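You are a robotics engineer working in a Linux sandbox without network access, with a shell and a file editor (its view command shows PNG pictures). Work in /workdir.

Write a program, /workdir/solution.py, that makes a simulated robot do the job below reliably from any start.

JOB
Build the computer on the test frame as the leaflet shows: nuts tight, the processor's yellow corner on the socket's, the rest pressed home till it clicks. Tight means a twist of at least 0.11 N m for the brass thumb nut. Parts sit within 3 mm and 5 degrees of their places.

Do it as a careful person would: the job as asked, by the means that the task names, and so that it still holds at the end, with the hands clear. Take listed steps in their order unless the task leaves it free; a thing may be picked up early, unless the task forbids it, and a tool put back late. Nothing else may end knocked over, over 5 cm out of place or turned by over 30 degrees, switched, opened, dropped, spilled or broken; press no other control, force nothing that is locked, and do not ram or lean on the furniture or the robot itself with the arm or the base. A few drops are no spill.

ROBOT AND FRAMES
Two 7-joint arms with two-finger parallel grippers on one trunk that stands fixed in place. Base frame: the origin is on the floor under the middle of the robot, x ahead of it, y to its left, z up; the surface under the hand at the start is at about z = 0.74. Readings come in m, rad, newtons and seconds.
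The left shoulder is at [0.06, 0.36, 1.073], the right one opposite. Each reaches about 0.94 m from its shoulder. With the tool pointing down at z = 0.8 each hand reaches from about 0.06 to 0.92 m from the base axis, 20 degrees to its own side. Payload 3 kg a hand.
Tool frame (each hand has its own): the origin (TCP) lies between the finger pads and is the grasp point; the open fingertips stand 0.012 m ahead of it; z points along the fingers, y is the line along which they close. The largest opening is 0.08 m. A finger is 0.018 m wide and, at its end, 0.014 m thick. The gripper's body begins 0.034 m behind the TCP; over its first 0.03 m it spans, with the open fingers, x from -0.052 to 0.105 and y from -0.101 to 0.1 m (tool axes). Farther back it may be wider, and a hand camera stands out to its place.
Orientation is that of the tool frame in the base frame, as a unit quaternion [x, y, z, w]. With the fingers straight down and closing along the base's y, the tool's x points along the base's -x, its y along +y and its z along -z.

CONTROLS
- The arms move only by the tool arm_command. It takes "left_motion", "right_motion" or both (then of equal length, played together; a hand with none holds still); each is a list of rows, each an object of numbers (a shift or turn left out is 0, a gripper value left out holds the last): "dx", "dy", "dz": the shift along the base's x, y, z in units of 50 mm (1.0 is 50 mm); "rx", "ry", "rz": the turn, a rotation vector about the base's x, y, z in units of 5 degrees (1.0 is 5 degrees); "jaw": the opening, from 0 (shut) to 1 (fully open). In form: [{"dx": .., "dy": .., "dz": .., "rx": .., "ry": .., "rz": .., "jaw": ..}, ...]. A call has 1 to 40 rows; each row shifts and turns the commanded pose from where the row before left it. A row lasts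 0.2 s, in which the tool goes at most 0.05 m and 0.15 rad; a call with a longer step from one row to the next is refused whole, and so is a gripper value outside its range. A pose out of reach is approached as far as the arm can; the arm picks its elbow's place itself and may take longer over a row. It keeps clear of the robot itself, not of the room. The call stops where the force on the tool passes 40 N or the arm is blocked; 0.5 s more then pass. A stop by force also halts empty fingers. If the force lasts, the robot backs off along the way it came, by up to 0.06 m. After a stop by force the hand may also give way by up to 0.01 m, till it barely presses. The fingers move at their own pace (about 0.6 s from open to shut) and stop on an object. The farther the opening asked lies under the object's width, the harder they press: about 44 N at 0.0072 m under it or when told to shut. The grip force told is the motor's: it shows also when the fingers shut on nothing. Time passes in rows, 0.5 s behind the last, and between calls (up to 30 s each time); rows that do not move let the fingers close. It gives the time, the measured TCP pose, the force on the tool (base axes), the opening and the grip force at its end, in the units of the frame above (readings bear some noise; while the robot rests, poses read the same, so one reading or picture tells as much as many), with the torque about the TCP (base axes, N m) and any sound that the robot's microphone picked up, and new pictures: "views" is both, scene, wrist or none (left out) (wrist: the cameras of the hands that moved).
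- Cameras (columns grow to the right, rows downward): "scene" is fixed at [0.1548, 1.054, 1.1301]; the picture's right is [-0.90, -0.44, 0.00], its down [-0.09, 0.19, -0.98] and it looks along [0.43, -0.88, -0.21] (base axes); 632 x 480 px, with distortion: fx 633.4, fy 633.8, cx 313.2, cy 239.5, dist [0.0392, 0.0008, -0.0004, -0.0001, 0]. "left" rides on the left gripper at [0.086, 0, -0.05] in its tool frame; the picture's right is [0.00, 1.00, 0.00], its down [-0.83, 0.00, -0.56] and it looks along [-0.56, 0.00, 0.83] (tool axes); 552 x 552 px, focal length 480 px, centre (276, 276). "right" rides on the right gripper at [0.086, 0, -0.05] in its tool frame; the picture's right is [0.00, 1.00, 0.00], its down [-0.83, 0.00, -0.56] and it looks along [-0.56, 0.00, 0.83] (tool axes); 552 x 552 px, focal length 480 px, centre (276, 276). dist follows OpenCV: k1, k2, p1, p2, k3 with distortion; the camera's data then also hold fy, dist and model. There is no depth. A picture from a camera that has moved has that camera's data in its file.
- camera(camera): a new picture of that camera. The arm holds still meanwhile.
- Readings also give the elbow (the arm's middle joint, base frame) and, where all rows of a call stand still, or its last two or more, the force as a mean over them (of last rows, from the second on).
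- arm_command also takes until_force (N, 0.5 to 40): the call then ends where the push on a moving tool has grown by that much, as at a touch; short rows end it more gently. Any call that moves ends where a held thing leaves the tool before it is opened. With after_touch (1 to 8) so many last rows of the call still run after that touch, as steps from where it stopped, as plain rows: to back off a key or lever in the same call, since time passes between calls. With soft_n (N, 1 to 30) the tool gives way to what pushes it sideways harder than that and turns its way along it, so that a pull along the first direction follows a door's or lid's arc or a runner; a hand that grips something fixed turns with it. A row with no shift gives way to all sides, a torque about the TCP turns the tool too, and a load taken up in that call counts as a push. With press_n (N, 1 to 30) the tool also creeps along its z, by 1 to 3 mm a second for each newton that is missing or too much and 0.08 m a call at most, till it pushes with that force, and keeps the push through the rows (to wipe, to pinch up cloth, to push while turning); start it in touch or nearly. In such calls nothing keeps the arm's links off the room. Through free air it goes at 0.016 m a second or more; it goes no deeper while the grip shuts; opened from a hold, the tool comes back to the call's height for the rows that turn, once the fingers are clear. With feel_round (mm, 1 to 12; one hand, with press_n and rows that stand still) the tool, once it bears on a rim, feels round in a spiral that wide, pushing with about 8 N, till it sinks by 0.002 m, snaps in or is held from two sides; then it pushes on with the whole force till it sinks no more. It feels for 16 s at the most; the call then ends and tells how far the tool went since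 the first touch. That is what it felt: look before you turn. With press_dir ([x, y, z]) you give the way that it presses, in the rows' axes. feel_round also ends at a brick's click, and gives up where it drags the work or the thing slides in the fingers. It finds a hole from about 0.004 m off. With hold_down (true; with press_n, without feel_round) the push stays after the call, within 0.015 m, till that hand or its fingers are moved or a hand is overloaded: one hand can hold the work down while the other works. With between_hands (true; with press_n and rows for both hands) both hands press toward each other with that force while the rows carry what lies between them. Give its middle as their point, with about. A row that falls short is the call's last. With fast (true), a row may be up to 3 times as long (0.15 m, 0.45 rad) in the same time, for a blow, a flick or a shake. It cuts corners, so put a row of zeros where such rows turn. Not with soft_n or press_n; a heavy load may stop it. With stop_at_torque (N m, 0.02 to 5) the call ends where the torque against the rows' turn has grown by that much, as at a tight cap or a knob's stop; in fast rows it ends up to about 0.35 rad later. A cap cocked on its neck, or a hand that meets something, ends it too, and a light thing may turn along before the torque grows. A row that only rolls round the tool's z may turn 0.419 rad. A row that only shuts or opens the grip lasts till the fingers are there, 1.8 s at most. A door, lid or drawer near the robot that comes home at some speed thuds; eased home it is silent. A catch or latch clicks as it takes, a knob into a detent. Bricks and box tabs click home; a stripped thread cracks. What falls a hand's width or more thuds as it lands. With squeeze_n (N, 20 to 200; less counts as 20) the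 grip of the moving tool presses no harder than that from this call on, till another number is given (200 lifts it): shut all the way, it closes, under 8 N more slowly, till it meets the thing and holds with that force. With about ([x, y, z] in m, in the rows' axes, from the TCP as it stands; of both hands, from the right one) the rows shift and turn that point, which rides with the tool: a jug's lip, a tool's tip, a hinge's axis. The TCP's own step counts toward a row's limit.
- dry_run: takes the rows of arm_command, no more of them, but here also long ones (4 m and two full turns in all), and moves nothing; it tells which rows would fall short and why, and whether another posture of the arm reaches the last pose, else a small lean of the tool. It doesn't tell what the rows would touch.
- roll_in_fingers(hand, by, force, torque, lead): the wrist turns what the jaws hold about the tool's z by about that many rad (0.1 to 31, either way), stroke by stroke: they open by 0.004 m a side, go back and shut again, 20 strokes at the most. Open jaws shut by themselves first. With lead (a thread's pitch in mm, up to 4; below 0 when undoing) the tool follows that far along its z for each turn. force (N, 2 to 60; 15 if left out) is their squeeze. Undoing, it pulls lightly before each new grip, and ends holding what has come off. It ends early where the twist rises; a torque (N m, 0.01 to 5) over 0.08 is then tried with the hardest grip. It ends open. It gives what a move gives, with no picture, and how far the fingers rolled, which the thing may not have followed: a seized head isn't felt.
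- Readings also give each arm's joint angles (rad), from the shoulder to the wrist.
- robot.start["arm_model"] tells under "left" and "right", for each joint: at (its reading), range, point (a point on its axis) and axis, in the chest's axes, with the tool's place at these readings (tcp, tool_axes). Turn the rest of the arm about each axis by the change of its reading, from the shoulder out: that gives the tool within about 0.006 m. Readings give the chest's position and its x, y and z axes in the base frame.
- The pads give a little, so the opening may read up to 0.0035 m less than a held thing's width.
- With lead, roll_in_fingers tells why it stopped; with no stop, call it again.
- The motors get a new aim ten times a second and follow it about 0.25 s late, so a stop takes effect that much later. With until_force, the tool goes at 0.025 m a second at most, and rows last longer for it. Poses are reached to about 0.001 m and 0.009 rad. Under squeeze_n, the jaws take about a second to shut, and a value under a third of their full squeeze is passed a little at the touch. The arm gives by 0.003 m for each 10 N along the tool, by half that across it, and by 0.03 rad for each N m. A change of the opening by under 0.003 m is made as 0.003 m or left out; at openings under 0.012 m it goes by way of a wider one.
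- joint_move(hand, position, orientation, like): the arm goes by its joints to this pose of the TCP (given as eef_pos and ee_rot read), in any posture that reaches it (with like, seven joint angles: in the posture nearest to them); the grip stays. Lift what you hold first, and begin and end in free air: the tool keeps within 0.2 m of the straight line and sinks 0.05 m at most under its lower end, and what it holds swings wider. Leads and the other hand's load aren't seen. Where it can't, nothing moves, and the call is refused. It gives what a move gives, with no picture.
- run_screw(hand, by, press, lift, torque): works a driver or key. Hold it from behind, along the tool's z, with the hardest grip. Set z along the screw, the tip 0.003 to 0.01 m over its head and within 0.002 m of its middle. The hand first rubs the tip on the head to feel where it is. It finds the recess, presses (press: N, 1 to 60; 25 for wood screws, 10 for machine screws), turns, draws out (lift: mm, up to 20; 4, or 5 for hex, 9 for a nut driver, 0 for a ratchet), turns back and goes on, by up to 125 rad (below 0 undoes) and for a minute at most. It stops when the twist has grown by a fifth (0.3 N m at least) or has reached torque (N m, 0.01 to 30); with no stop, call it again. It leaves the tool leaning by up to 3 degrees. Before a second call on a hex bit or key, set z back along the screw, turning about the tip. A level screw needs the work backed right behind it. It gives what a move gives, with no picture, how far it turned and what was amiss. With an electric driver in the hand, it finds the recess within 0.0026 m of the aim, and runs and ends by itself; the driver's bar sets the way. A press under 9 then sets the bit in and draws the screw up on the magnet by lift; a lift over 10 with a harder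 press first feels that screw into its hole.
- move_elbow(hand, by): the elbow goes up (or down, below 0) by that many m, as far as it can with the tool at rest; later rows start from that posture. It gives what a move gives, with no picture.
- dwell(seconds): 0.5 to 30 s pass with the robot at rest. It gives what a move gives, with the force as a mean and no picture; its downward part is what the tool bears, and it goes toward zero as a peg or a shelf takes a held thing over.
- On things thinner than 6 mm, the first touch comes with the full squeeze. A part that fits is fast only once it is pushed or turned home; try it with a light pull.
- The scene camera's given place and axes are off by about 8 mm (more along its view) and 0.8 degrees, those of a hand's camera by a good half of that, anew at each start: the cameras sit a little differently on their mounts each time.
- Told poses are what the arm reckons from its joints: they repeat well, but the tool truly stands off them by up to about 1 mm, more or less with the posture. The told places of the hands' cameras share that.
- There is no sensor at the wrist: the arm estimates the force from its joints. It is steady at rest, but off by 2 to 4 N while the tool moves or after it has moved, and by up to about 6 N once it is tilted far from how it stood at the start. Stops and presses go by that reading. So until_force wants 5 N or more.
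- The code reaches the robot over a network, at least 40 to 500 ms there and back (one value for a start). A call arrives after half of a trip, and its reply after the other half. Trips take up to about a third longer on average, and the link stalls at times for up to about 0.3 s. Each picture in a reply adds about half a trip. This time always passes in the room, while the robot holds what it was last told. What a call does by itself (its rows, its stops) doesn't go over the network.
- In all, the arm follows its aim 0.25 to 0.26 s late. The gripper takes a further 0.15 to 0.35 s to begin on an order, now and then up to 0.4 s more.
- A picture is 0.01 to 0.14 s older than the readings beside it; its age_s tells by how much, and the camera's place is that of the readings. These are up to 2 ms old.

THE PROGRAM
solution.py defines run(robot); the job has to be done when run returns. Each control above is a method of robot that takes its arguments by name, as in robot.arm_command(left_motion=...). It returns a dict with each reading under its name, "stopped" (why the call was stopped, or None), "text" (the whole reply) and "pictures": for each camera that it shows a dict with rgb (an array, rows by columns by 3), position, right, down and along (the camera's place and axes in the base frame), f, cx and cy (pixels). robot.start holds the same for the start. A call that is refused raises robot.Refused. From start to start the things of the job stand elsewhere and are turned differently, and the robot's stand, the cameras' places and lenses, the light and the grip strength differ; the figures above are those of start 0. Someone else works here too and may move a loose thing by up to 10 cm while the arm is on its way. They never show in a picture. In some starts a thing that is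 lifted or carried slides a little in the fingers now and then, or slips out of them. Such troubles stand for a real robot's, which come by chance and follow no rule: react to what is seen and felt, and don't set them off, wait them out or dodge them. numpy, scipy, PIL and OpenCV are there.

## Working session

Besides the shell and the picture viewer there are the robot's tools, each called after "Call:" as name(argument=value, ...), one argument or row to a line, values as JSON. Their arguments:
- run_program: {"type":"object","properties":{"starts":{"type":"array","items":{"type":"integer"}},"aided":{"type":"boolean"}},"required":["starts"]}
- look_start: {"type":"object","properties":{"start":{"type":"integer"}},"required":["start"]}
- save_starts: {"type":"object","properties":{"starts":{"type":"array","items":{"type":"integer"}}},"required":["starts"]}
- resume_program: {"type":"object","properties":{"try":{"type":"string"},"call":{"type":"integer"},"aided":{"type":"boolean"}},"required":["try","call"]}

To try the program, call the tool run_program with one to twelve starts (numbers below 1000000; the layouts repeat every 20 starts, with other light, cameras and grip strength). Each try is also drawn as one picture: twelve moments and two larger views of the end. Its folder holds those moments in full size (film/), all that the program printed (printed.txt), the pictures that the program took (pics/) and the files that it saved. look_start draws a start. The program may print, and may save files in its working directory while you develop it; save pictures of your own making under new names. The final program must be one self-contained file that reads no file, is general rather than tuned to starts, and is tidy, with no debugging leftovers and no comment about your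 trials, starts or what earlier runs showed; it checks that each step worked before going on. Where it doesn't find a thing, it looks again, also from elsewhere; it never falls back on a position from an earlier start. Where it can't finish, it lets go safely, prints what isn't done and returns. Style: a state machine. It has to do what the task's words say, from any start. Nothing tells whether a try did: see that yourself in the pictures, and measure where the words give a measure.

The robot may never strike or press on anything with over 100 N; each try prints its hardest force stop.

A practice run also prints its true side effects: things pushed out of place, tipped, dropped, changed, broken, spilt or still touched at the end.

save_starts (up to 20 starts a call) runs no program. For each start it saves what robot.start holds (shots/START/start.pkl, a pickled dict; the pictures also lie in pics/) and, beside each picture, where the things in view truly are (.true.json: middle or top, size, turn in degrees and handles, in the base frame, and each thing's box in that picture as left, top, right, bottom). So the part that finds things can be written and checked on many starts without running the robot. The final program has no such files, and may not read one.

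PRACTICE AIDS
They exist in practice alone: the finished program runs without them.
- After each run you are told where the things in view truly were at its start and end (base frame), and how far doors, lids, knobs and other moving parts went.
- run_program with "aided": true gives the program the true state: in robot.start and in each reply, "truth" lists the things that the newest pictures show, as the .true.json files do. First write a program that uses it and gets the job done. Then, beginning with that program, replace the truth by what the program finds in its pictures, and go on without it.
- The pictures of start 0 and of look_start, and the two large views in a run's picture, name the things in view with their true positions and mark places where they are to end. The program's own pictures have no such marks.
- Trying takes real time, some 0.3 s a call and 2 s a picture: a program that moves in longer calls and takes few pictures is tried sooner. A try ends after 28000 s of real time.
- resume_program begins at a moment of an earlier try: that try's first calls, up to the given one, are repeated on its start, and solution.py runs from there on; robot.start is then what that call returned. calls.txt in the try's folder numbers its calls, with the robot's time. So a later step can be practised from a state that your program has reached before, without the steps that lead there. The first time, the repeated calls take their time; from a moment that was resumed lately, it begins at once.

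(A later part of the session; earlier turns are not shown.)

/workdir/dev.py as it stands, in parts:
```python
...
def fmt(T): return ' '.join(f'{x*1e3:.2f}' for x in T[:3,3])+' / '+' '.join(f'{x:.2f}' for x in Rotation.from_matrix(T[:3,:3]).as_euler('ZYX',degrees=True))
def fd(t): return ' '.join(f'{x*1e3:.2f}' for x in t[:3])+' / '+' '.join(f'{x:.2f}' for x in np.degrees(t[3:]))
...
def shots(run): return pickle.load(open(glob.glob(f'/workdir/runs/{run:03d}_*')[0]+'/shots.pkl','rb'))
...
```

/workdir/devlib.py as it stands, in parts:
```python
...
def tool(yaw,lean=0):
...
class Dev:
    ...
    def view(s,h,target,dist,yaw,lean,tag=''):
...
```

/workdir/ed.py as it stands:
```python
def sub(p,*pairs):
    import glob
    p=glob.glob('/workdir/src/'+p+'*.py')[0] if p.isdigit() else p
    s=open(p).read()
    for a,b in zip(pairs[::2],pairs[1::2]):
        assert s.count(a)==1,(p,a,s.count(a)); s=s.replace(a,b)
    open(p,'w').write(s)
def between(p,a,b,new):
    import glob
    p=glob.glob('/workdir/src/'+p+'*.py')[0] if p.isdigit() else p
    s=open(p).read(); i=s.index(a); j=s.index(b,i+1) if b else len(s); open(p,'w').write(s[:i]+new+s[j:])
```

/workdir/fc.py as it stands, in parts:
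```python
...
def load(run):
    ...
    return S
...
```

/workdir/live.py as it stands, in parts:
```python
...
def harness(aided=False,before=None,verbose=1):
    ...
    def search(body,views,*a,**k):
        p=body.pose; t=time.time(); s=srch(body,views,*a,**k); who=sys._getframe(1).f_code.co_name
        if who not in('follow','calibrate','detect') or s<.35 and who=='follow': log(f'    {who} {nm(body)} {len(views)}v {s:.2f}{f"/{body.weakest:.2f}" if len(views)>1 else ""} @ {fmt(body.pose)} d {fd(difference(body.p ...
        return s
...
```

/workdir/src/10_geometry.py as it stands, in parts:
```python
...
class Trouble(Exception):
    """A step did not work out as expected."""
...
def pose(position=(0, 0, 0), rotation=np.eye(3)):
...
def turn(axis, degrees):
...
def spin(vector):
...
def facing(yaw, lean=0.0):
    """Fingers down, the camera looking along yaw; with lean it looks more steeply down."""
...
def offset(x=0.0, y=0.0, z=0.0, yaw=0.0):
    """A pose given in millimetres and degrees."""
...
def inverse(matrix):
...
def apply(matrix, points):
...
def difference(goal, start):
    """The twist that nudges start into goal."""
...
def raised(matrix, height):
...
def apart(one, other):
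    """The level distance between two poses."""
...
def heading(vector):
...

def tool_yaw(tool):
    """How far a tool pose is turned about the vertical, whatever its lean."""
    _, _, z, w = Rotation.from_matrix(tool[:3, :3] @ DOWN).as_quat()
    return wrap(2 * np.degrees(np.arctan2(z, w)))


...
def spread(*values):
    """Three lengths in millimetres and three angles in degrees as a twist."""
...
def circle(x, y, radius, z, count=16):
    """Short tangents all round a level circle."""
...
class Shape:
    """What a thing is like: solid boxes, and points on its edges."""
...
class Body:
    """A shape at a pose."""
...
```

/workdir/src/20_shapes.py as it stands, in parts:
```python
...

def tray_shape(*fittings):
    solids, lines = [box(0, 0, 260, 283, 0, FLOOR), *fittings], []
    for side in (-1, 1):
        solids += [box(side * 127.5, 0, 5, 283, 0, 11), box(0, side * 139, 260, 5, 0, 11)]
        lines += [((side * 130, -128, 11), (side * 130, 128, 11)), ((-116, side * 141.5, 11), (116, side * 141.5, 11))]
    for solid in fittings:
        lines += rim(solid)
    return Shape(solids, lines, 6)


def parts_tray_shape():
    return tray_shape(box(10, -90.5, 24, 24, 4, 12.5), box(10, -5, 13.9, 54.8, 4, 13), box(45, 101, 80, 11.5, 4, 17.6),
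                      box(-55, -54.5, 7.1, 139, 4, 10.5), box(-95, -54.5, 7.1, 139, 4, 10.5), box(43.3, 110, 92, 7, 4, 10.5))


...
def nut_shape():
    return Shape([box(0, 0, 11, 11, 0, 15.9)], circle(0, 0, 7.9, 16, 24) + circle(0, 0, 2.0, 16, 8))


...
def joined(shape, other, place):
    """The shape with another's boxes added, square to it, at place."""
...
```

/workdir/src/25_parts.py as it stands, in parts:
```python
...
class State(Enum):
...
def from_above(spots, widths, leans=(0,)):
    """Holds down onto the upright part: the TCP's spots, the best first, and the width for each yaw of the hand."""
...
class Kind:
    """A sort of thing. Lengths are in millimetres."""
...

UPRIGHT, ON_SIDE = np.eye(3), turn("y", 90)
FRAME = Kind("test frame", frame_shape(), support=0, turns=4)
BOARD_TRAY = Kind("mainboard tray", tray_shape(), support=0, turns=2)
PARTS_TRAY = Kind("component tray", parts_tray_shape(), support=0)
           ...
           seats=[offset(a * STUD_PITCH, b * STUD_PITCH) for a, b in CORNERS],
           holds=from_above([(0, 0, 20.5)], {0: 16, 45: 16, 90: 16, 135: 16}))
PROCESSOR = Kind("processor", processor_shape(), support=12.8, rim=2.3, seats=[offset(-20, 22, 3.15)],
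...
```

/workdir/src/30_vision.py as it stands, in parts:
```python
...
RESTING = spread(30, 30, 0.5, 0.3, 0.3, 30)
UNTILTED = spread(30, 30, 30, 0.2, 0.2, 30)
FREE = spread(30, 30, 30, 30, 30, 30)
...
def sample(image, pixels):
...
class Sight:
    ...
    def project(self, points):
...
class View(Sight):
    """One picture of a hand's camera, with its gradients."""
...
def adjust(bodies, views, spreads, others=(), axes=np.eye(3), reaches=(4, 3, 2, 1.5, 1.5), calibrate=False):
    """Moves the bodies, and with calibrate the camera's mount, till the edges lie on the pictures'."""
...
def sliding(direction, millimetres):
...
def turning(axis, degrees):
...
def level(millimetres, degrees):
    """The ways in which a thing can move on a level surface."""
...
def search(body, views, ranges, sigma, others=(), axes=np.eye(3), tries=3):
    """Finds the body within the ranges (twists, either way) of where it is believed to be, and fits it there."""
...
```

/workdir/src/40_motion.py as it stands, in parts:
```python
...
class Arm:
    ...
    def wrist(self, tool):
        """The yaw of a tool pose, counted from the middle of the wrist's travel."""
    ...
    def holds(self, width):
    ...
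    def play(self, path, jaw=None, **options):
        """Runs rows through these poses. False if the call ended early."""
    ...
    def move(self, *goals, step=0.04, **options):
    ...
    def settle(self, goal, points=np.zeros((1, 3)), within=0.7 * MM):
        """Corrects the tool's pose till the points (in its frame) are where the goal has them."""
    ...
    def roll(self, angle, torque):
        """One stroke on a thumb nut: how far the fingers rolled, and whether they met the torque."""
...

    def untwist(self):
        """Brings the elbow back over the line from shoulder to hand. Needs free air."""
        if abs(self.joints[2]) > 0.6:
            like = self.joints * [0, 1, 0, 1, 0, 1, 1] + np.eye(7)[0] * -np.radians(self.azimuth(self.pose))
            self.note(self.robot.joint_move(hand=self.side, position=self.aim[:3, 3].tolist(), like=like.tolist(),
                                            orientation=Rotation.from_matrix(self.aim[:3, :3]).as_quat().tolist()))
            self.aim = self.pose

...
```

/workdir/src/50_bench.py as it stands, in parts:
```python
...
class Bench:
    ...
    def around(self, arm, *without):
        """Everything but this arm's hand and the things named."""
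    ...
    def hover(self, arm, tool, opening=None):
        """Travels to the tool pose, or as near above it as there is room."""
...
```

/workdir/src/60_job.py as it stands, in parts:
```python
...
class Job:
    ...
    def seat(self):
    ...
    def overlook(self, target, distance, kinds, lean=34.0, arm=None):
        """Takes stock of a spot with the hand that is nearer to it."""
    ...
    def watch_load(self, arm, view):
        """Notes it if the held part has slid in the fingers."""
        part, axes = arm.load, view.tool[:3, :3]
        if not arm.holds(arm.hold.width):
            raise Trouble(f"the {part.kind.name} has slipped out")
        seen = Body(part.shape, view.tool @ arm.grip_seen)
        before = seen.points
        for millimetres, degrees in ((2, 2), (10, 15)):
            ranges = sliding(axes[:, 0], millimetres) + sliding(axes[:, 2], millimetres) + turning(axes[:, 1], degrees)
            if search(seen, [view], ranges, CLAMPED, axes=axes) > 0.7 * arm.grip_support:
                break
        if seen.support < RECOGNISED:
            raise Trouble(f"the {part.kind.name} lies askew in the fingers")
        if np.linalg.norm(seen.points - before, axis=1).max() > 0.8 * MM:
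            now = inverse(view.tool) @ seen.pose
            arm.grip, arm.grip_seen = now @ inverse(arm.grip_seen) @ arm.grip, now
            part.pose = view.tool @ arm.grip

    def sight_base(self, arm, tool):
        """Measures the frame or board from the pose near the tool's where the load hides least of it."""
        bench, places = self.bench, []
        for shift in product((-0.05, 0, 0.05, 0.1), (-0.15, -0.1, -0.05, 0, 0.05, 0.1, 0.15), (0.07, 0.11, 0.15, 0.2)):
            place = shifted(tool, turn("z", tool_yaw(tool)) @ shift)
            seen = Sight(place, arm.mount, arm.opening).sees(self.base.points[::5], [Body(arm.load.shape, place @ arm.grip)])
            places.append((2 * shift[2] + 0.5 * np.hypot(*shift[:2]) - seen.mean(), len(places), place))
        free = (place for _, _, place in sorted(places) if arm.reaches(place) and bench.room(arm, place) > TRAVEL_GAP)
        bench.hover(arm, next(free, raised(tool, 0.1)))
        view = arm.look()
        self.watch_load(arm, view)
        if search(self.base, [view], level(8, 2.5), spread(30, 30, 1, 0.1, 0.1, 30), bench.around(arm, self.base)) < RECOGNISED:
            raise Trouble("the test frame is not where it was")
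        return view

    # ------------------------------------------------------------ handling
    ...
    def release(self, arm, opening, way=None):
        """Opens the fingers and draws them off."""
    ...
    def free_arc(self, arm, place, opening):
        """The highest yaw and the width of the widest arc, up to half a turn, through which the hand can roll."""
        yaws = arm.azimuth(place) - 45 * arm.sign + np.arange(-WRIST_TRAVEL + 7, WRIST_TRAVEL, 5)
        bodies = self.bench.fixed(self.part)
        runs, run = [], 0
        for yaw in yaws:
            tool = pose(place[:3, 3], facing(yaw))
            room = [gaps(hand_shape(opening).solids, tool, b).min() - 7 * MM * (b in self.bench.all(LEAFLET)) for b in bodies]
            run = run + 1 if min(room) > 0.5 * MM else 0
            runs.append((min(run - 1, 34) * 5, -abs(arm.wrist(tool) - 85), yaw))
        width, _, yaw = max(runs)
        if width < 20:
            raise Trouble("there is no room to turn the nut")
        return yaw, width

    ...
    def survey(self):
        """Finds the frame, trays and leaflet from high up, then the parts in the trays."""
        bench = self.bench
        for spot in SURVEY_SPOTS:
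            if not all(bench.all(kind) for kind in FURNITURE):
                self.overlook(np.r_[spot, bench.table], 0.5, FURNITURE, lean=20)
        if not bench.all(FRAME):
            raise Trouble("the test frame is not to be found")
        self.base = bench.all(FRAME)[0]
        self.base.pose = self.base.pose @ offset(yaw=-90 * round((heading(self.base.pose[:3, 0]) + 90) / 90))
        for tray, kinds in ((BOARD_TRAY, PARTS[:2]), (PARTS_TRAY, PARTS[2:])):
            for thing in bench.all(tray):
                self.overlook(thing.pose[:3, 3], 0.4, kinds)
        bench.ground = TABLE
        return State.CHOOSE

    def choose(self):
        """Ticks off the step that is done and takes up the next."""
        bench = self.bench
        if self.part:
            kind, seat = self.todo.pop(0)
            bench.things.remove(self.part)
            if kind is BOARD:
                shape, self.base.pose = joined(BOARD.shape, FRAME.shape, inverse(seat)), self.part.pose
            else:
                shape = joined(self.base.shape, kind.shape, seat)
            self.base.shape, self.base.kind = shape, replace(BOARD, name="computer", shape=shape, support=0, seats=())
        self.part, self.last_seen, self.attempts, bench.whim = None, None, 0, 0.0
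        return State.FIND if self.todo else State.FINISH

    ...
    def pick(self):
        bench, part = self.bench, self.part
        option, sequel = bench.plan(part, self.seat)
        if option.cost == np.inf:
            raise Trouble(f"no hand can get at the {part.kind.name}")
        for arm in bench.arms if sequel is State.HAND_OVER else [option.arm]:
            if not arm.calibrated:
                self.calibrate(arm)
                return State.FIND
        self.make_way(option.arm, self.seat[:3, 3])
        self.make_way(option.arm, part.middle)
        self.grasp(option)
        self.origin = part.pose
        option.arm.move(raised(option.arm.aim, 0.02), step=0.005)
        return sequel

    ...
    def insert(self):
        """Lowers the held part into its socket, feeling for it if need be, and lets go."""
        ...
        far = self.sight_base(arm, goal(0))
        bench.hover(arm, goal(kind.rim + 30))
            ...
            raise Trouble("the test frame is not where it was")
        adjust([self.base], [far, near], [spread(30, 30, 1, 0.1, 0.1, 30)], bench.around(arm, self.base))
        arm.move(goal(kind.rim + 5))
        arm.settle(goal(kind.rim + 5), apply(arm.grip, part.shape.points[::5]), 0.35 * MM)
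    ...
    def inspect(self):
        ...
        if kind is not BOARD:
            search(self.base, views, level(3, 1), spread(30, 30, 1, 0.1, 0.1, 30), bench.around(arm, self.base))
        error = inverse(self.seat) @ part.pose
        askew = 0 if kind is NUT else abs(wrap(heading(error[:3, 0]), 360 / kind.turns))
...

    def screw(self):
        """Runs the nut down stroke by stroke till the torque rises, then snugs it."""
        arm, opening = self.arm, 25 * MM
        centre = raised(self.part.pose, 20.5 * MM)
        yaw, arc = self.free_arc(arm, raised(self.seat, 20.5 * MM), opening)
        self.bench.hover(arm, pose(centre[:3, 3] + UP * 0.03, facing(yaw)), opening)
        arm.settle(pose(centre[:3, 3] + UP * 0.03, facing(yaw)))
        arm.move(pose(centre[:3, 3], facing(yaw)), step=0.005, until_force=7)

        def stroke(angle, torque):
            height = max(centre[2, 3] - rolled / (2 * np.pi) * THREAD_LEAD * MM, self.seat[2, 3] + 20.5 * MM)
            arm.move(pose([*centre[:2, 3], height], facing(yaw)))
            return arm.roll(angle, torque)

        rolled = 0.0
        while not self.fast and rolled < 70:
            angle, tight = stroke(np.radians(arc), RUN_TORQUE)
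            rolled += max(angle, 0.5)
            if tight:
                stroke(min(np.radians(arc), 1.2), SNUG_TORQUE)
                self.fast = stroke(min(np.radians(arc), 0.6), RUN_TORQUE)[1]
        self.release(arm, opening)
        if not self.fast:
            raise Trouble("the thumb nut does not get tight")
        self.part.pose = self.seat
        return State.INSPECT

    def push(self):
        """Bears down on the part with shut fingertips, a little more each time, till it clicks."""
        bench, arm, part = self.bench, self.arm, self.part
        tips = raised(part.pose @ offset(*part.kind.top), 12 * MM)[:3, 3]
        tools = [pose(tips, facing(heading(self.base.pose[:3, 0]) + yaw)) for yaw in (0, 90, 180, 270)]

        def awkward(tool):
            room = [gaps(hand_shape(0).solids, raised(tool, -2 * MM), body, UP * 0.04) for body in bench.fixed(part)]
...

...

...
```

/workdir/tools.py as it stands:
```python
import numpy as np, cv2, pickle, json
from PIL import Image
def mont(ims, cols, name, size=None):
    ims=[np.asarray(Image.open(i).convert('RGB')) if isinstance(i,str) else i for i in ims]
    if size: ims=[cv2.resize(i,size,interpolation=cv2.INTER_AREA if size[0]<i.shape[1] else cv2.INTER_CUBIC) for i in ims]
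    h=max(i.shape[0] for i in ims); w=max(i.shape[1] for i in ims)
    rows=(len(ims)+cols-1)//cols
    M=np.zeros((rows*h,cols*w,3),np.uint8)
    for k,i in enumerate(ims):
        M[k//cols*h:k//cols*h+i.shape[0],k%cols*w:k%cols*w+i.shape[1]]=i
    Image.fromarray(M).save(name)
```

View /workdir/tmp/nuts.png

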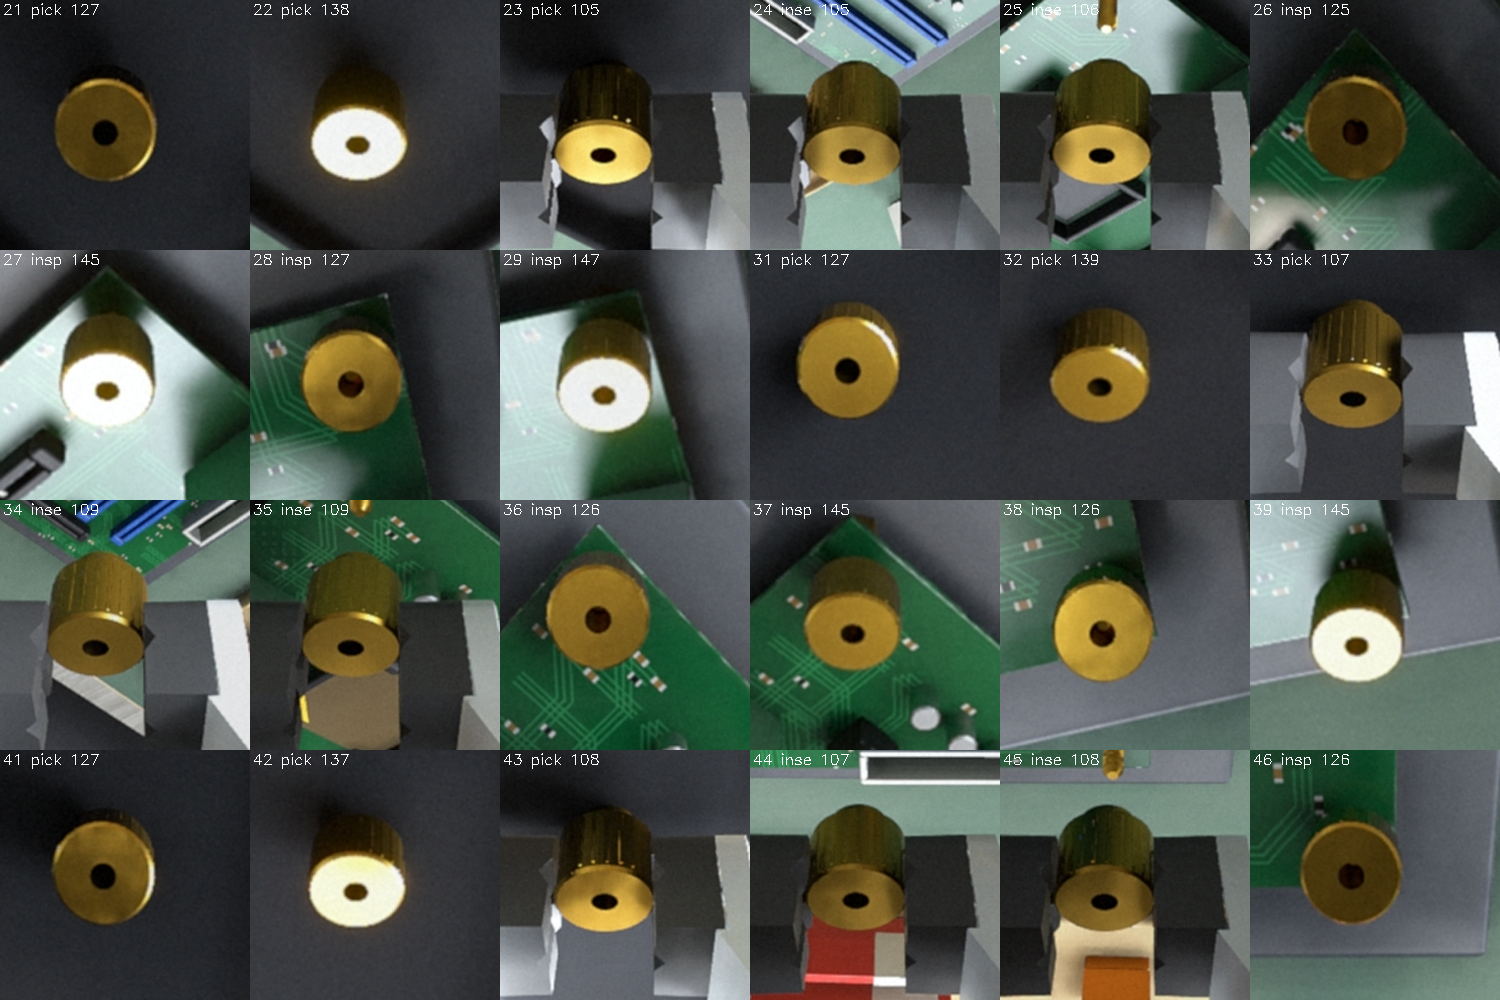

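```bash
cd /workdir && ls runs/024*/ | head -80 | tr '\n' ' '; cat >> dev.py <<'E'
def load_ck(run,call=None):
    class U(pickle.Unpickler):
        def persistent_load(s,p): return None if p[0]=='R' else (PARTS+FURNITURE)[p[1]]
    path=sorted(glob.glob(f'/workdir/runs/{run:03d}_*/ck{"*" if call is None else f"{call:04d}"}.pkl'))[-1]
    return U(open(path,'rb')).load()[0]
def run_views(run):
    j=load_ck(run); M={a.side:a.mount for a in j.bench.arms}; S=shots(run)
    return S,(lambda i:View(S[i],S[i]['tool'],M[S[i]['hand']],S[i]['width'])),j
E
cat > tmp/a.py <<'E'
import sys; sys.path.insert(0,'/workdir')
from fd import *
S,V,j=run_views(24)
def ringshape(r,z=16,n=24): return Shape([box(0,0,1,1,0,1)],circle(0,0,r,z,n))
for ids in [(21,22),(31,32),(41,42),(26,27),(36,37),(28,29),(38,39)]:
    vs=[V(i) for i in ids]; s=S[ids[0]]
    N=[t for t in s['truth'] if 'nut' in t['name']]
    t=min(N,key=lambda t:np.linalg.norm(np.array(t['centre'])-s['tool'][:3,3])); c=np.array(t['centre'])
    b=Body(Shape([box(0,0,1,1,0,1)],circle(0,0,2,16,16)+circle(0,0,7.5,16,16)),pose(c-[0,0,.008]))
    search(b,vs,sliding(np.eye(3)[0],3)+sliding(np.eye(3)[1],3)+sliding(UP,3),UNTILTED)
    print(ids,t['centre'],t['size'],fmt(b.pose),round(b.support,2))
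    for v in vs:
        R=np.arange(1,9.6,.1); A=np.arange(72)*np.pi/36
        P=np.stack([R[:,None]*np.cos(A),R[:,None]*np.sin(A),16+0*R[:,None]*A],-1)*MM
        val=sample(v.rgb.astype(np.float32),v.project(apply(b.pose,P)))
        g=np.linalg.norm(np.diff(val,axis=0),axis=2); Rm=(R[1:]+R[:-1])/2
        print('   hole',np.percentile(Rm[g[:25].argmax(0)],[25,50,75]).round(2),'rim',np.percentile(Rm[45+g[45:].argmax(0)],[10,25,50,75,90]).round(2))
E
python3 tmp/a.py
```

```text
calls.txt ck0000.pkl ck0014.pkl ck0016.pkl ck0033.pkl ck0036.pkl ck0046.pkl ck0059.pkl ck0064.pkl ck0068.pkl ck0077.pkl ck0089.pkl ck0094.pkl ck0136.pkl ck0141.pkl ck0144.pkl ck0153.pkl ck0171.pkl ck0176.pkl ck0212.pkl ck0217.pkl ck0220.pkl ck0231.pkl ck0240.pkl ck0249.pkl ck0251.pkl ck0267.pkl ck0270.pkl ck0275.pkl ck0278.pkl ck0288.pkl ck0298.pkl ck0307.pkl ck0309.pkl ck0320.pkl ck0325.pkl ck0327.pkl ck0332.pkl ck0335.pkl ck0340.pkl ck0343.pkl ck0353.pkl ck0362.pkl film film.png log.txt pics printed.txt shots.pkl solution.py (21, 22) [0.549, 0.228, 0.752] [0.016, 0.016, 0.016] 549.25 227.77 743.65 / 0.00 -0.00 -0.00 0.5
   hole [1.95 2.05 2.05] rim [7.85 7.95 8.1  8.28 8.35]
   hole [1.75 1.9  2.15] rim [7.45 7.55 7.7  7.95 8.15]
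(31, 32) [0.541, 0.282, 0.752] [0.016, 0.016, 0.016] 540.01 282.52 743.40 / 0.00 -0.00 -0.00 0.51
   hole [1.95 1.95 2.08] rim [7.45 7.55 8.15 8.35 8.35]
   hole [1.75 1.95 2.15] rim [7.45 7.73 8.05 8.45 8.74]
(41, 42) [0.532, 0.337, 0.752] [0.016, 0.016, 0.016] 531.53 336.84 743.96 / -0.00 0.00 -0.01 0.51
   hole [1.95 1.95 2.05] rim [7.45 7.55 8.15 8.25 8.25]
   hole [1.75 1.95 2.05] rim [7.45 7.55 7.85 7.95 8.25]
(26, 27) [0.346, 0.046, 0.778] [0.016, 0.016, 0.016] 346.00 46.14 769.91 / 0.00 -0.01 -0.01 0.6
   hole [2.05 2.05 2.05] rim [7.55 7.85 8.15 8.25 8.45]
   hole [1.85 1.95 2.05] rim [7.45 7.55 7.65 7.68 8.04]
(36, 37) [0.5, 0.058, 0.778] [0.016, 0.016, 0.016] 499.42 58.83 770.28 / -0.00 0.00 0.00 0.54
   hole [1.95 2.05 2.05] rim [7.46 7.65 8.05 8.15 8.25]
   hole [1.75 1.95 2.05] rim [7.36 7.45 7.6  8.35 8.55]
(28, 29) [0.346, 0.047, 0.774] [0.016, 0.016, 0.016] 346.13 46.90 765.96 / 0.00 -0.01 -0.00 0.54
   hole [1.95 2.05 2.05] rim [7.55 7.65 7.8  8.05 8.15]
   hole [1.83 1.95 2.05] rim [7.36 7.53 7.65 7.75 7.85]
(38, 39) [0.499, 0.059, 0.774] [0.016, 0.016, 0.016] 499.00 59.28 766.67 / 0.00 -0.01 -0.00 0.58
   hole [1.93 2.05 2.05] rim [7.35 7.45 7.65 7.75 7.95]
   hole [1.75 1.85 2.05] rim [7.35 7.45 7.55 7.65 7.75]
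```

```bash
cd /workdir && grep -E '^==|^#(9[4-9]|1[0-3][0-9]) ' runs/024*/log.txt | sed -E 's/ T \[[^]]*\]//' | cut -c1-260 | sed -n 1,75p
```

```text
== survey:mainboard try 0 real 0 call 0
== choose:mainboard try 0 real 19 call 14
== find:mainboard try 0 real 19 call 14
== pick:mainboard try 0 real 22 call 16
== find:mainboard try 0 real 48 call 33
== pick:mainboard try 0 real 54 call 36
== insert:mainboard try 0 real 70 call 46
== inspect:mainboard try 0 real 90 call 59
== choose:mainboard try 0 real 96 call 64
== find:thumb nut try 0 real 96 call 64
== pick:thumb nut try 0 real 100 call 68
== insert:thumb nut try 0 real 111 call 77
== inspect:thumb nut try 0 real 128 call 89
#94 shot 27 left inspect:thumb nut
== screw:thumb nut try 0 real 133 call 94
#95 t=168 l arm_ motion=10 | 343.9 46.5 822.1 ypr -7.5 0.1 -0.0 F [0.4, -0.5, 0.1] w 25.2/0
#96 t=170 l arm_ motion=8 _force=7 | 344.4 46.4 791.9 ypr -7.6 0.1 -0.1 F [0.1, 0.8, -0.6] w 25.2/0
#97 t=171 l arm_ motion=2 | 344.4 46.5 792.0 ypr -7.6 0.1 -0.0 F [0.0, 0.7, -0.6] w 25.2/0
#98 t=179 l roll by=2.97 force=15 torque=0.14 lead=0.7 | 347.7 47.3 791.7 ypr -177.6 -0.2 -0.0 F [1.0, -0.9, -0.9] w 24.1/0 fingers rolled: 2.967 strokes: 2
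#99 t=184 l arm_ motion=23 | 343.8 47.0 791.9 ypr -7.6 0.1 0.4 F [-0.1, -1.0, -0.1] w 24.1/0
#100 t=193 l roll by=2.97 force=15 torque=0.14 lead=0.7 | 348.2 46.5 791.8 ypr -177.4 -0.2 -0.5 F [-0.3, -1.3, -0.3] w 24.4/0 fingers rolled: 2.967 strokes: 2
#101 t=198 l arm_ motion=23 | 344.2 46.0 791.6 ypr -7.7 0.2 0.2 F [0.6, -0.6, -0.8] w 24.4/0
#102 t=206 l roll by=2.97 force=15 torque=0.14 lead=0.7 | 347.7 46.6 791.5 ypr -178.1 0.0 -0.5 F [-0.6, -0.8, -0.2] w 24.9/0 fingers rolled: 2.967 strokes: 2
#103 t=212 l arm_ motion=23 | 343.3 47.1 791.5 ypr -7.5 -0.1 0.5 F [0.3, -0.2, 0.2] w 24.9/0
#104 t=220 l roll by=2.97 force=15 torque=0.14 lead=0.7 | 348.3 46.6 791.5 ypr -177.8 0.4 -0.3 F [-0.1, -0.4, 0.5] w 25.2/0 fingers rolled: 2.967 strokes: 2
#105 t=225 l arm_ motion=23 | 343.7 46.8 791.2 ypr -7.5 -0.1 0.4 F [0.4, -0.2, 0.1] w 25.2/0
#106 t=234 l roll by=2.97 force=15 torque=0.14 lead=0.7 | 348.3 46.6 792.0 ypr -177.8 0.5 0.0 F [0.9, -1.6, -0.2] w 24.9/0 fingers rolled: 2.967 strokes: 2
#107 t=239 l arm_ motion=23 | 343.8 46.8 789.8 ypr -7.7 -0.4 -0.3 F [0.7, -0.7, 0.4] w 24.9/0
#108 t=248 l roll by=2.97 force=15 torque=0.14 lead=0.7 | 348.4 46.8 789.5 ypr -177.7 0.3 0.2 F [-0.6, -1.4, -0.2] w 24.4/0 fingers rolled: 2.967 strokes: 2
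#109 t=253 l arm_ motion=23 | 343.4 46.8 789.3 ypr -7.6 -0.4 -0.2 F [0.3, -1.3, -1.1] w 24.4/0
#110 t=261 l roll by=2.97 force=15 torque=0.14 lead=0.7 | 348.5 46.8 789.0 ypr -177.8 -0.0 0.3 F [0.9, -1.2, -0.1] w 24.9/0 fingers rolled: 2.967 strokes: 2
#111 t=266 l arm_ motion=23 | 343.8 46.9 789.9 ypr -7.5 0.4 -0.1 F [-0.2, -0.3, 0.1] w 24.9/0
#112 t=275 l roll by=2.97 force=15 torque=0.14 lead=0.7 | 348.4 46.8 790.4 ypr -177.5 -0.2 -0.1 F [0.4, -0.9, 0.0] w 25.2/0 fingers rolled: 2.967 strokes: 2
#113 t=280 l arm_ motion=23 | 343.9 47.5 789.2 ypr -7.5 0.1 0.4 F [-0.1, -0.4, -1.1] w 25.2/0
#114 t=288 l roll by=2.97 force=15 torque=0.14 lead=0.7 | 348.5 46.5 789.7 ypr -177.5 -0.1 -0.5 F [-0.3, -0.9, 1.4] w 25.2/0 fingers rolled: 2.967 strokes: 2
#115 t=294 l arm_ motion=23 | 344.2 47.6 789.7 ypr -7.6 0.1 0.1 F [1.1, -1.1, 0.8] w 25.2/0
#116 t=302 l roll by=2.97 force=15 torque=0.14 lead=0.7 | 349.0 47.9 789.8 ypr -177.8 0.1 -0.3 F [-0.4, -0.9, -0.6] w 24.1/0 fingers rolled: 2.967 strokes: 2
#117 t=308 l arm_ motion=23 | 344.9 45.5 787.8 ypr -7.5 0.0 0.0 F [0.6, -0.1, -0.2] w 24.1/0
#118 t=316 l roll by=2.97 force=15 torque=0.14 lead=0.7 | 347.0 46.6 788.4 ypr -177.7 0.5 -0.3 F [1.0, -1.8, -0.1] w 24.4/0 fingers rolled: 2.967 strokes: 2
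#119 t=321 l arm_ motion=23 | 345.5 46.6 788.0 ypr -7.6 -0.1 0.1 F [0.7, -1.5, 0.8] w 24.4/0
#120 t=330 l roll by=2.97 force=15 torque=0.14 lead=0.7 | 347.0 46.5 787.8 ypr -177.9 0.3 -0.3 F [1.8, -0.7, -1.1] w 24.9/0 fingers rolled: 2.967 strokes: 2
#121 t=335 l arm_ motion=23 | 345.1 46.6 788.1 ypr -7.3 -0.3 0.3 F [1.0, -1.1, -1.2] w 24.9/0
#122 t=353 l roll by=2.97 force=15 torque=0.14 lead=0.7 | 346.4 47.0 788.2 ypr -133.9 -0.0 0.1 F [1.4, -0.4, 0.1] w 25.2/0 fingers rolled: 2.496 strokes: 3 stopped: the twist at the wrist rose to the torque asked for
#123 t=357 l arm_ motion=17 | 345.1 47.3 788.4 ypr -7.7 0.3 -0.3 F [-0.4, 0.1, -0.3] w 25.2/0
#124 t=365 l roll by=1.2 force=15 torque=0.2 lead=0.7 | 345.7 48.1 788.6 ypr -76.4 0.1 -0.1 F [1.3, -0.8, -0.3] w 24.9/0 fingers rolled: 1.204 strokes: 2
#125 t=368 l arm_ motion=10 | 343.8 45.9 787.9 ypr -7.6 0.1 -0.1 F [0.6, -0.6, -0.4] w 24.9/0
#126 t=374 l roll by=0.6 force=15 torque=0.14 lead=0.7 | 344.1 47.8 787.8 ypr -42.1 0.0 0.1 F [0.6, -0.4, 0.6] w 24.6/0 fingers rolled: 0.593 strokes: 1
#127 t=376 l arm_ motion=6 | 344.0 46.9 787.7 ypr -7.8 -0.2 -0.1 F [0.8, -0.6, -1.0] w 24.6/0
#128 t=394 l roll by=2.97 force=15 torque=0.14 lead=0.7 | 346.1 47.1 788.8 ypr -140.1 -0.0 0.1 F [2.1, -0.4, -0.9] w 24.4/0 fingers rolled: 2.967 strokes: 3
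#129 t=398 l arm_ motion=18 | 344.6 47.6 787.2 ypr -7.6 0.0 0.1 F [0.0, -0.6, 0.0] w 24.4/0
#130 t=413 l roll by=2.97 force=15 torque=0.14 lead=0.7 | 345.4 47.9 787.0 ypr -53.4 -0.1 0.2 F [-0.5, -1.2, 0.0] w 24.4/0 fingers rolled: 0.768 strokes: 2 stopped: the twist at the wrist rose to the torque asked for
#131 t=415 l arm_ motion=7 | 344.4 46.3 787.9 ypr -8.0 -0.1 -0.3 F [1.4, -1.8, 0.1] w 24.4/0
#132 t=423 l roll by=1.2 force=15 torque=0.2 lead=0.7 | 345.7 48.6 787.9 ypr -76.7 0.0 0.0 F [0.6, -1.4, 0.0] w 24.4/0 fingers rolled: 1.204 strokes: 2
#133 t=426 l arm_ motion=10 | 344.1 47.3 787.2 ypr -7.8 0.0 0.0 F [0.8, -0.4, -0.1] w 24.4/0
#134 t=437 l roll by=0.6 force=15 torque=0.14 lead=0.7 | 344.0 47.7 787.2 ypr -9.8 0.1 -0.0 F [1.4, -0.8, -0.5] w 24.4/0 fingers rolled: 0.035 strokes: 2 stopped: the twist at the wrist rose to the torque asked for
#135 t=438 l arm_ motion=1 | 344.0 47.7 787.3 ypr -9.8 0.1 -0.0 F [1.4, -0.6, -0.3] w 24.4/0
#136 t=440 l arm_ motion=5 | 344.3 47.8 822.3 ypr -9.8 0.0 0.0 F [0.2, -1.1, -0.2] w 24.4/0
== inspect:thumb nut try 0 real 450 call 136
#137 t=441 l arm_ motion=2 | 343.9 47.4 845.2 ypr -9.8 0.0 0.0 F [0.3, -0.2, 0.2] w 24.4/0
#138 t=443 l arm_ motion=7 | 397.4 37.1 845.8 ypr -9.8 0.1 -0.0 F [-0.2, -1.6, -1.1] w 80.0/0
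#139 shot 28 left inspect:thumb nut
== choose:thumb nut try 0 real 458 call 141
== find:thumb nut try 0 real 458 call 141
== pick:thumb nut try 0 real 462 call 144
== insert:thumb nut try 0 real 475 call 153
== inspect:thumb nut try 0 real 505 call 171
== screw:thumb nut try 0 real 511 call 176
== inspect:thumb nut try 0 real 821 call 212
== choose:thumb nut try 0 real 827 call 217
== find:thumb nut try 0 real 827 call 217
== pick:thumb nut try 0 real 832 call 220
== insert:thumb nut try 0 real 850 call 231
== inspect:thumb nut try 0 real 872 call 240
== recover:thumb nut try 1 real 879 call 245
== find:thumb nut try 1 real 887 call 249
```

```bash
cd /workdir && for d in runs/0{0,1}*; do [ -f $d/log.txt ] && grep -B1 -E ' roll ' $d/log.txt | sed -E 's/ T \[[^]]*\]//; s/ F \[[^]]*\]//' | cut -c1-200 | sed "s|^|${d:5:3} |" | grep -A0 -E 'by=(31|[0-9]{2}|[4-9])|arm_' | tail -8; done | head -50
```

```text
009 #23 t=122 l roll by=10 force=15 torque=0.14 lead=0.7 | 511.7 -95.7 786.7 ypr 146.6 -0.0 0.4 w 24.4/0 fingers rolled: 10.001 strokes: 4
--
009 #25 t=161 l roll by=10 force=15 torque=0.14 lead=0.7 | 511.2 -95.5 785.5 ypr 113.5 -0.1 0.5 w 24.4/0 fingers rolled: 10.001 strokes: 4
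--
010 #57 t=591 l roll by=31 force=15 torque=0.14 lead=0.7 | 498.0 58.3 785.5 ypr -172.0 0.2 0.0 w 24.4/0 fingers rolled: 2.199 strokes: 3 stopped: the twist at the wrist rose to the torque asked for
--
010 #76 t=681 l roll by=31 force=15 torque=0.14 lead=0.7 | 343.9 47.8 788.4 ypr 69.9 0.4 -0.2 w 24.4/0 fingers rolled: 20.769 strokes: 7
--
010 #78 t=742 l roll by=31 force=15 torque=0.14 lead=0.7 | 343.6 47.7 786.0 ypr 79.9 0.3 -0.0 w 24.4/0 fingers rolled: 15.533 strokes: 6
--
010 #80 t=766 l roll by=31 force=15 torque=0.14 lead=0.7 | 343.4 47.5 786.3 ypr -178.9 -0.1 -0.0 w 24.4/0 fingers rolled: 2.199 strokes: 3 stopped: the twist at the wrist rose to the torque asked for
019 #7 t=118 l arm_ motion=5 | 511.7 -95.6 789.7 ypr -60.2 -0.2 0.1 w 24.4/0
--
019 #9 t=130 l arm_ motion=22 | 511.9 -95.4 789.4 ypr 35.2 0.3 -0.1 w 25.2/0
--
019 #11 t=138 l arm_ motion=6 | 511.9 -95.1 789.2 ypr 35.3 0.1 -0.2 w 24.4/0
--
019 #13 t=150 l arm_ motion=19 | 511.7 -95.2 789.5 ypr 35.4 0.1 0.0 w 24.9/0
019 #14 t=160 l roll by=4 force=15 torque=0.14 lead=0.7 | 511.3 -95.6 789.2 ypr 166.0 -0.1 -0.2 w 24.4/0 fingers rolled: 3.997 strokes: 2
```

```bash
cd /workdir && python3 - <<'E'
from ed import *
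sub('20','circle(0, 0, 7.9, 16, 24) + circle(0, 0, 2.0, 16, 8))','circle(0, 0, 2.0, 16, 16) + circle(0, 0, 7.5, 16, 14) + circle(0, 0, 8.25, 15.2, 10))')
E
cat > tmp/a.py <<'E'
import sys; sys.path.insert(0,'/workdir')
from fd import *
S,V,j=run_views(24)
tray=j.bench.all(BOARD_TRAY)[0]
print(fmt(tray.pose),[ (t['centre'],t['yaw']) for t in S[20]['truth'] if 'black' in t['name']])
ims=[]
for i in (20,30,40):
    v=V(i); g=np.stack(np.meshgrid(np.arange(-150,150,.6),np.arange(150,-150,-.6)),-1)
    P=np.dstack([g,np.full(g.shape[:2],12.7)])*MM
    im=sample(v.rgb,v.project(apply(tray.pose,P))); im=np.clip(im*1.8,0,255).astype(np.uint8)
    for k in range(-150,151,50):
        u=int((k+150)/.6); cv2.line(im,(u,0),(u,8),(255,0,0)); cv2.line(im,(0,u),(8,u),(255,0,0))
    ims.append(im)
mont(ims,3,'tmp/a.png')
E
python3 tmp/a.py
```

```text
434.00 306.81 740.00 / -80.46 -0.09 0.36 [([0.436, 0.306, 0.746], -81.0)]
```

View /workdir/tmp/a.png

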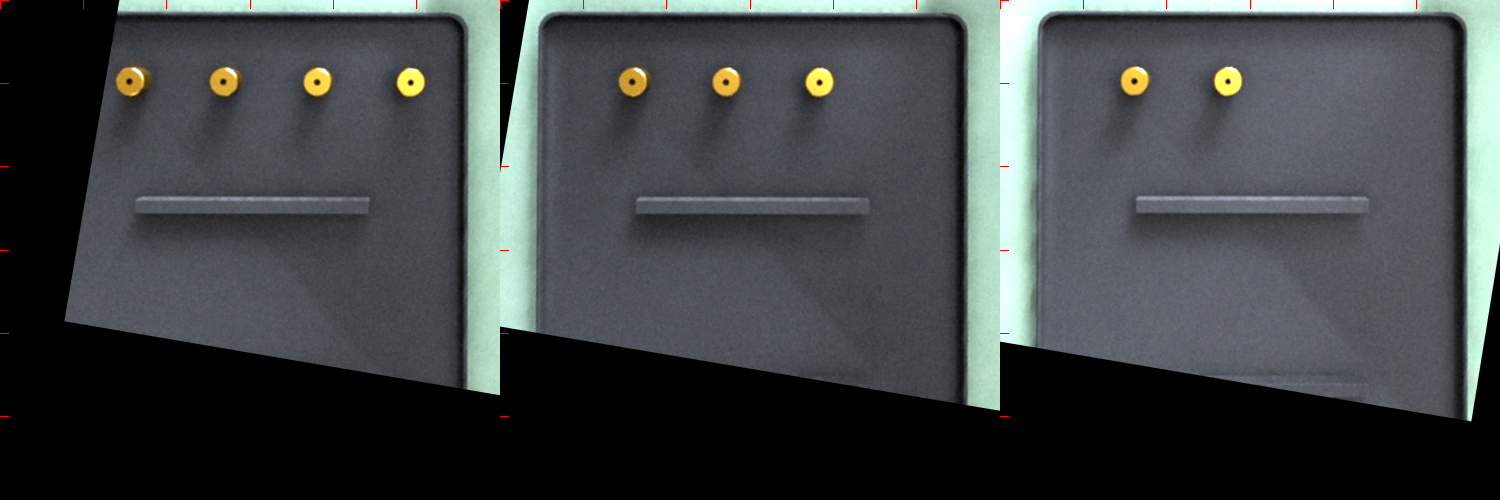

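```bash
cd /workdir && python3 - <<'E'
from ed import *
sub('20','''def tray_shape(*fittings):
    solids, lines = [box(0, 0, 260, 283, 0, FLOOR), *fittings], []''','''def tray_shape(fittings=(), covered=()):
    solids, lines = [box(0, 0, 260, 283, 0, FLOOR), *fittings, *covered], []''',
'''    return tray_shape(box(10, -90.5, 24, 24, 4, 12.5), box(10, -5, 13.9, 54.8, 4, 13), box(45, 101, 80, 11.5, 4, 17.6),
                      box(-55, -54.5, 7.1, 139, 4, 10.5), box(-95, -54.5, 7.1, 139, 4, 10.5), box(43.3, 110, 92, 7, 4, 10.5))''',
'''    return tray_shape([box(10, -90.5, 24, 24, 4, 12.5), box(10, -5, 13.9, 54.8, 4, 13), box(45, 101, 80, 11.5, 4, 17.6),
                       box(-55, -54.5, 7.1, 139, 4, 10.5), box(-95, -54.5, 7.1, 139, 4, 10.5), box(43.3, 110, 92, 7, 4, 10.5)])


def board_tray_shape():
    return tray_shape(covered=[box(0, y, 140, 8, 4, 12.5) for y in (26, -81)])''')
sub('25','Kind("mainboard tray", tray_shape(),','Kind("mainboard tray", board_tray_shape(),')
sub('10','''def tool_yaw(tool):''','''def levelled(matrix):
    return pose(matrix[:3, 3], turn("z", heading(matrix[:3, 0])))


def tool_yaw(tool):''')
sub('40','''    def untwist(self):''','''    def roll_to(self, goal):
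        """Rolls the open hand round its own axis, then makes up the rest of the way."""
        angle = np.radians(self.wrist(self.aim) - self.wrist(goal))
        shares = np.linspace(0, 1, int(abs(angle) / 0.4) + 2)[1:]
        if not self.play([self.aim @ pose(rotation=spin(UP * angle * share)) for share in shares] + [goal, goal]):
            raise Trouble(f"the {self.side} hand was stopped on its way")

    def untwist(self):''')
between('60','    def screw(self):','    def push(self):','''    def screw(self):
        """Runs the nut down stroke by stroke till the torque rises, then snugs it."""
        arm, opening, rolled = self.arm, 25 * MM, 0.0
        centre, lowest = self.part.pose[:3, 3] + UP * NUT_HOLD, self.seat[2, 3] + NUT_HOLD
        yaw, arc = self.free_arc(arm, raised(self.seat, NUT_HOLD), opening)
        self.bench.hover(arm, pose(centre + UP * 0.03, facing(yaw)), opening)
        arm.settle(pose(centre + UP * 0.03, facing(yaw)))
        arm.move(pose(centre, facing(yaw)), step=0.005, until_force=7)

        def stroke(angle, torque):
            """The hand gives way as it rolls, which tells where the nut's axis is."""
            arm.roll_to(pose(centre, facing(yaw)))
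            before = arm.pose
            angle, tight = arm.roll(min(angle, arc), torque)
            swing = (arm.pose @ inverse(before))[:2]
            if np.trace(swing[:, :2]) < 0:
                axis = np.linalg.solve(np.eye(2) - swing[:, :2], arm.pose[:2, 3] - swing[:, :2] @ before[:2, 3])
                centre[:2] += 0.6 * (axis - centre[:2])
            centre[2] = max(centre[2] - angle / (2 * np.pi) * THREAD_LEAD * MM, lowest)
            return angle, tight

        while not self.fast and rolled < 70:
            angle, tight = stroke(arc, RUN_TORQUE)
            rolled += max(angle, 0.5)
            if tight:
                stroke(1.2, SNUG_TORQUE)
                self.fast = stroke(0.6, RUN_TORQUE)[1]
        self.release(arm, opening)
        if not self.fast:
            raise Trouble("the thumb nut does not get tight")
        self.part.pose = self.seat
        return State.INSPECT

''')
sub('60','''"""The highest yaw and the width of the widest arc, up to half a turn, through which the hand can roll."""''','''"""The highest yaw and the width (rad) of the widest arc through which the hand can roll."""''',
'runs.append((min(run - 1, 34) * 5, -abs(arm.wrist(tool) - 85), yaw))','runs.append((min(run - 1, 44) * 5, -abs(arm.wrist(tool) - 110), yaw))',
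'return yaw, width','return yaw, np.radians(width)',
'''        bench, part = self.bench, self.part
        option, sequel''','''        bench, part = self.bench, self.part
        if part.kind is NUT and self.arm and apart(part.pose, self.seat) < 3 * MM:
            part.pose = raised(self.seat, 4 * MM)
            return State.SCREW
        option, sequel''',
'''                self.overlook(thing.pose[:3, 3], 0.4, kinds)
''','''                self.overlook(thing.pose[:3, 3], 0.4, kinds)
        for tray, board in product(bench.all(BOARD_TRAY), bench.all(BOARD)):
            tray.pose = tray.pose @ offset(yaw=180 * ((inverse(tray.pose) @ board.pose)[1, 3] > 0))
''',
'''        for millimetres, degrees in ((2, 2), (10, 15)):
            ranges = sliding(axes[:, 0], millimetres) + sliding(axes[:, 2], millimetres) + turning(axes[:, 1], degrees)
            if search(seen, [view], ranges, CLAMPED, axes=axes) > 0.7 * arm.grip_support:
                break
''','''        adjust([seen], [view], [CLAMPED / 10], axes=axes, reaches=(2, 1.5))
        if seen.support < 0.75 * arm.grip_support:
            ranges = sliding(axes[:, 0], 10) + sliding(axes[:, 2], 10) + turning(axes[:, 1], 15)
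            search(seen, [view], ranges, CLAMPED, axes=axes)
''',
'''        if np.linalg.norm(seen.points - before, axis=1).max() > 0.8 * MM:''','''        if np.linalg.norm(view.project(seen.points) - view.project(before), axis=1).max() > 2:''',
'''        if search(self.base, [view], level(8, 2.5), spread(30, 30, 1, 0.1, 0.1, 30), bench.around(arm, self.base)) < RECOGNISED:
            raise Trouble("the test frame is not where it was")
        return view
''','''        self.locate_base(arm, [view], level(8, 2.5))
        return view

    def locate_base(self, arm, views, ranges):
        base = Body(self.base.shape, self.base.pose)
        if search(base, views, ranges, STANDING, self.bench.around(arm, self.base)) < RECOGNISED:
            raise Trouble("the test frame is not where it was")
        self.base.pose = levelled(base.pose)
''',
'''        adjust([self.base], [far, near], [spread(30, 30, 1, 0.1, 0.1, 30)], bench.around(arm, self.base))
''','''        self.locate_base(arm, [far, near], level(0.5, 0.2))
''',
'''            search(self.base, views, level(3, 1), spread(30, 30, 1, 0.1, 0.1, 30), bench.around(arm, self.base))
''','''            self.locate_base(arm, views, level(3, 1))
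''',
'shape, self.base.pose = joined(BOARD.shape, FRAME.shape, inverse(seat)), self.part.pose','shape, self.base.pose = joined(BOARD.shape, FRAME.shape, inverse(seat)), levelled(self.part.pose)')
sub('30','UNTILTED = ','STANDING = spread(30, 30, 1, 0.1, 0.1, 30)\nUNTILTED = ')
sub('25','holds=from_above([(0, 0, 20.5)], {0: 16','holds=from_above([(0, 0, NUT_HOLD / MM)], {0: 16','UPRIGHT, ON_SIDE = np.eye(3), turn("y", 90)\n','UPRIGHT, ON_SIDE = np.eye(3), turn("y", 90)\nNUT_HOLD = 20.5 * MM\n')
sub('live.py',"if who not in('follow','calibrate','detect')","if who=='locate_base': who=sys._getframe(2).f_code.co_name\n        if who not in('follow','calibrate','detect')")
E
cat > tmp/a.py <<'E'
import sys; sys.path.insert(0,'/workdir')
from fd import *
S,V,j=run_views(24)
for ids in [(21,22),(31,32),(41,42),(26,27),(36,37),(28,29),(38,39),(46,47),(58,59),(61,62),(66,67)]:
    vs=[V(i) for i in ids]; s=S[ids[0]]
    N=[t for t in s['truth'] if 'nut' in t['name']]
    t=min(N,key=lambda t:np.linalg.norm(np.array(t['centre'])-s['tool'][:3,3])); c=np.array(t['centre'])
    b=Body(NUT.shape,pose(c-[0.003,-0.002,.008+.004])); ray=b.middle-vs[0].eye[:3,3]
    search(b,vs[:1],level(7, 6) + sliding(ray, 4), spread(30, 30, 3, 0.2, 0.2, 30)); a=fmt(b.pose)[:22]+f' {b.support:.2f}'
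    search(b,vs,sliding(ray,12),UNTILTED)
    print(ids,t['centre'],a,'|',fmt(b.pose)[:22],round(b.support,2),round(b.weakest,2))
for ids in [(23,24,25),(33,34,35),(43,44,45),(63,64,65)]:
    for i in ids:
        v=V(i); b=Body(NUT.shape,v.tool@inverse(NUT.holds[0].pose)); ax=v.tool[:3,:3]
        search(b,[v],sliding(ax[:,0],5)+sliding(ax[:,2],5)+turning(ax[:,1],5),CLAMPED,axes=ax)
        print(i,fd(difference(inverse(v.tool)@b.pose@NUT.holds[0].pose,np.eye(4))),round(b.support,2))
E
python3 tmp/a.py
```

```text
(21, 22) [0.549, 0.228, 0.752] 549.57 227.50 741.90 / 0.79 | 549.37 227.75 743.67 / 0.51 0.38
(31, 32) [0.541, 0.282, 0.752] 539.54 282.22 741.24 / 0.56 | 540.00 282.42 743.31 / 0.53 0.52
(41, 42) [0.532, 0.337, 0.752] 531.62 336.36 741.98 / 0.67 | 531.60 336.71 743.93 / 0.48 0.37
(26, 27) [0.346, 0.046, 0.778] 346.12 46.05 769.51 /  0.64 | 346.09 46.07 769.66 /  0.56 0.48
(36, 37) [0.5, 0.058, 0.778] 499.16 58.69 769.27 /  0.59 | 499.24 58.63 769.70 /  0.51 0.44
(28, 29) [0.346, 0.047, 0.774] 346.31 46.73 765.60 /  0.56 | 346.32 46.81 765.53 /  0.47 0.38
(38, 39) [0.499, 0.059, 0.774] 499.06 59.12 766.70 /  0.53 | 499.10 59.22 766.43 /  0.48 0.43
(46, 47) [0.512, -0.094, 0.778] 511.14 -94.50 769.00 / 0.72 | 511.17 -94.42 769.23 / 0.58 0.45
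(58, 59) [0.512, -0.094, 0.778] 510.98 -94.49 769.08 / 0.68 | 511.04 -94.44 769.33 / 0.54 0.4
(61, 62) [0.512, -0.094, 0.778] 511.36 -94.60 768.54 / 0.76 | 511.42 -94.43 769.63 / 0.57 0.39
(66, 67) [0.512, -0.094, 0.778] 511.43 -93.88 768.69 / 0.76 | 511.49 -93.86 769.17 / 0.57 0.37
23 1.05 -0.10 -0.53 / -0.03 -0.72 -0.00 0.49
24 0.43 -0.14 -0.03 / -0.04 -0.27 -0.00 0.58
25 0.93 -0.09 -0.38 / -0.02 -0.45 -0.00 0.52
33 0.10 -0.16 -0.29 / -0.04 0.04 0.00 0.56
34 0.08 -0.21 3.20 / -0.08 0.94 0.00 0.66
35 0.76 -0.15 2.64 / -0.06 1.42 0.00 0.53
43 -1.15 -0.14 0.69 / -0.02 -2.22 -0.00 0.54
44 -0.99 -0.14 0.55 / -0.02 -1.82 -0.00 0.57
45 -0.81 -0.13 0.45 / -0.02 -1.34 -0.00 0.65
63 -0.91 -0.20 0.38 / -0.04 -3.46 -0.01 0.69
64 -0.12 -0.09 -0.14 / -0.02 -4.05 -0.00 0.6
65 -0.55 -0.15 0.17 / -0.02 -3.71 -0.00 0.66
```

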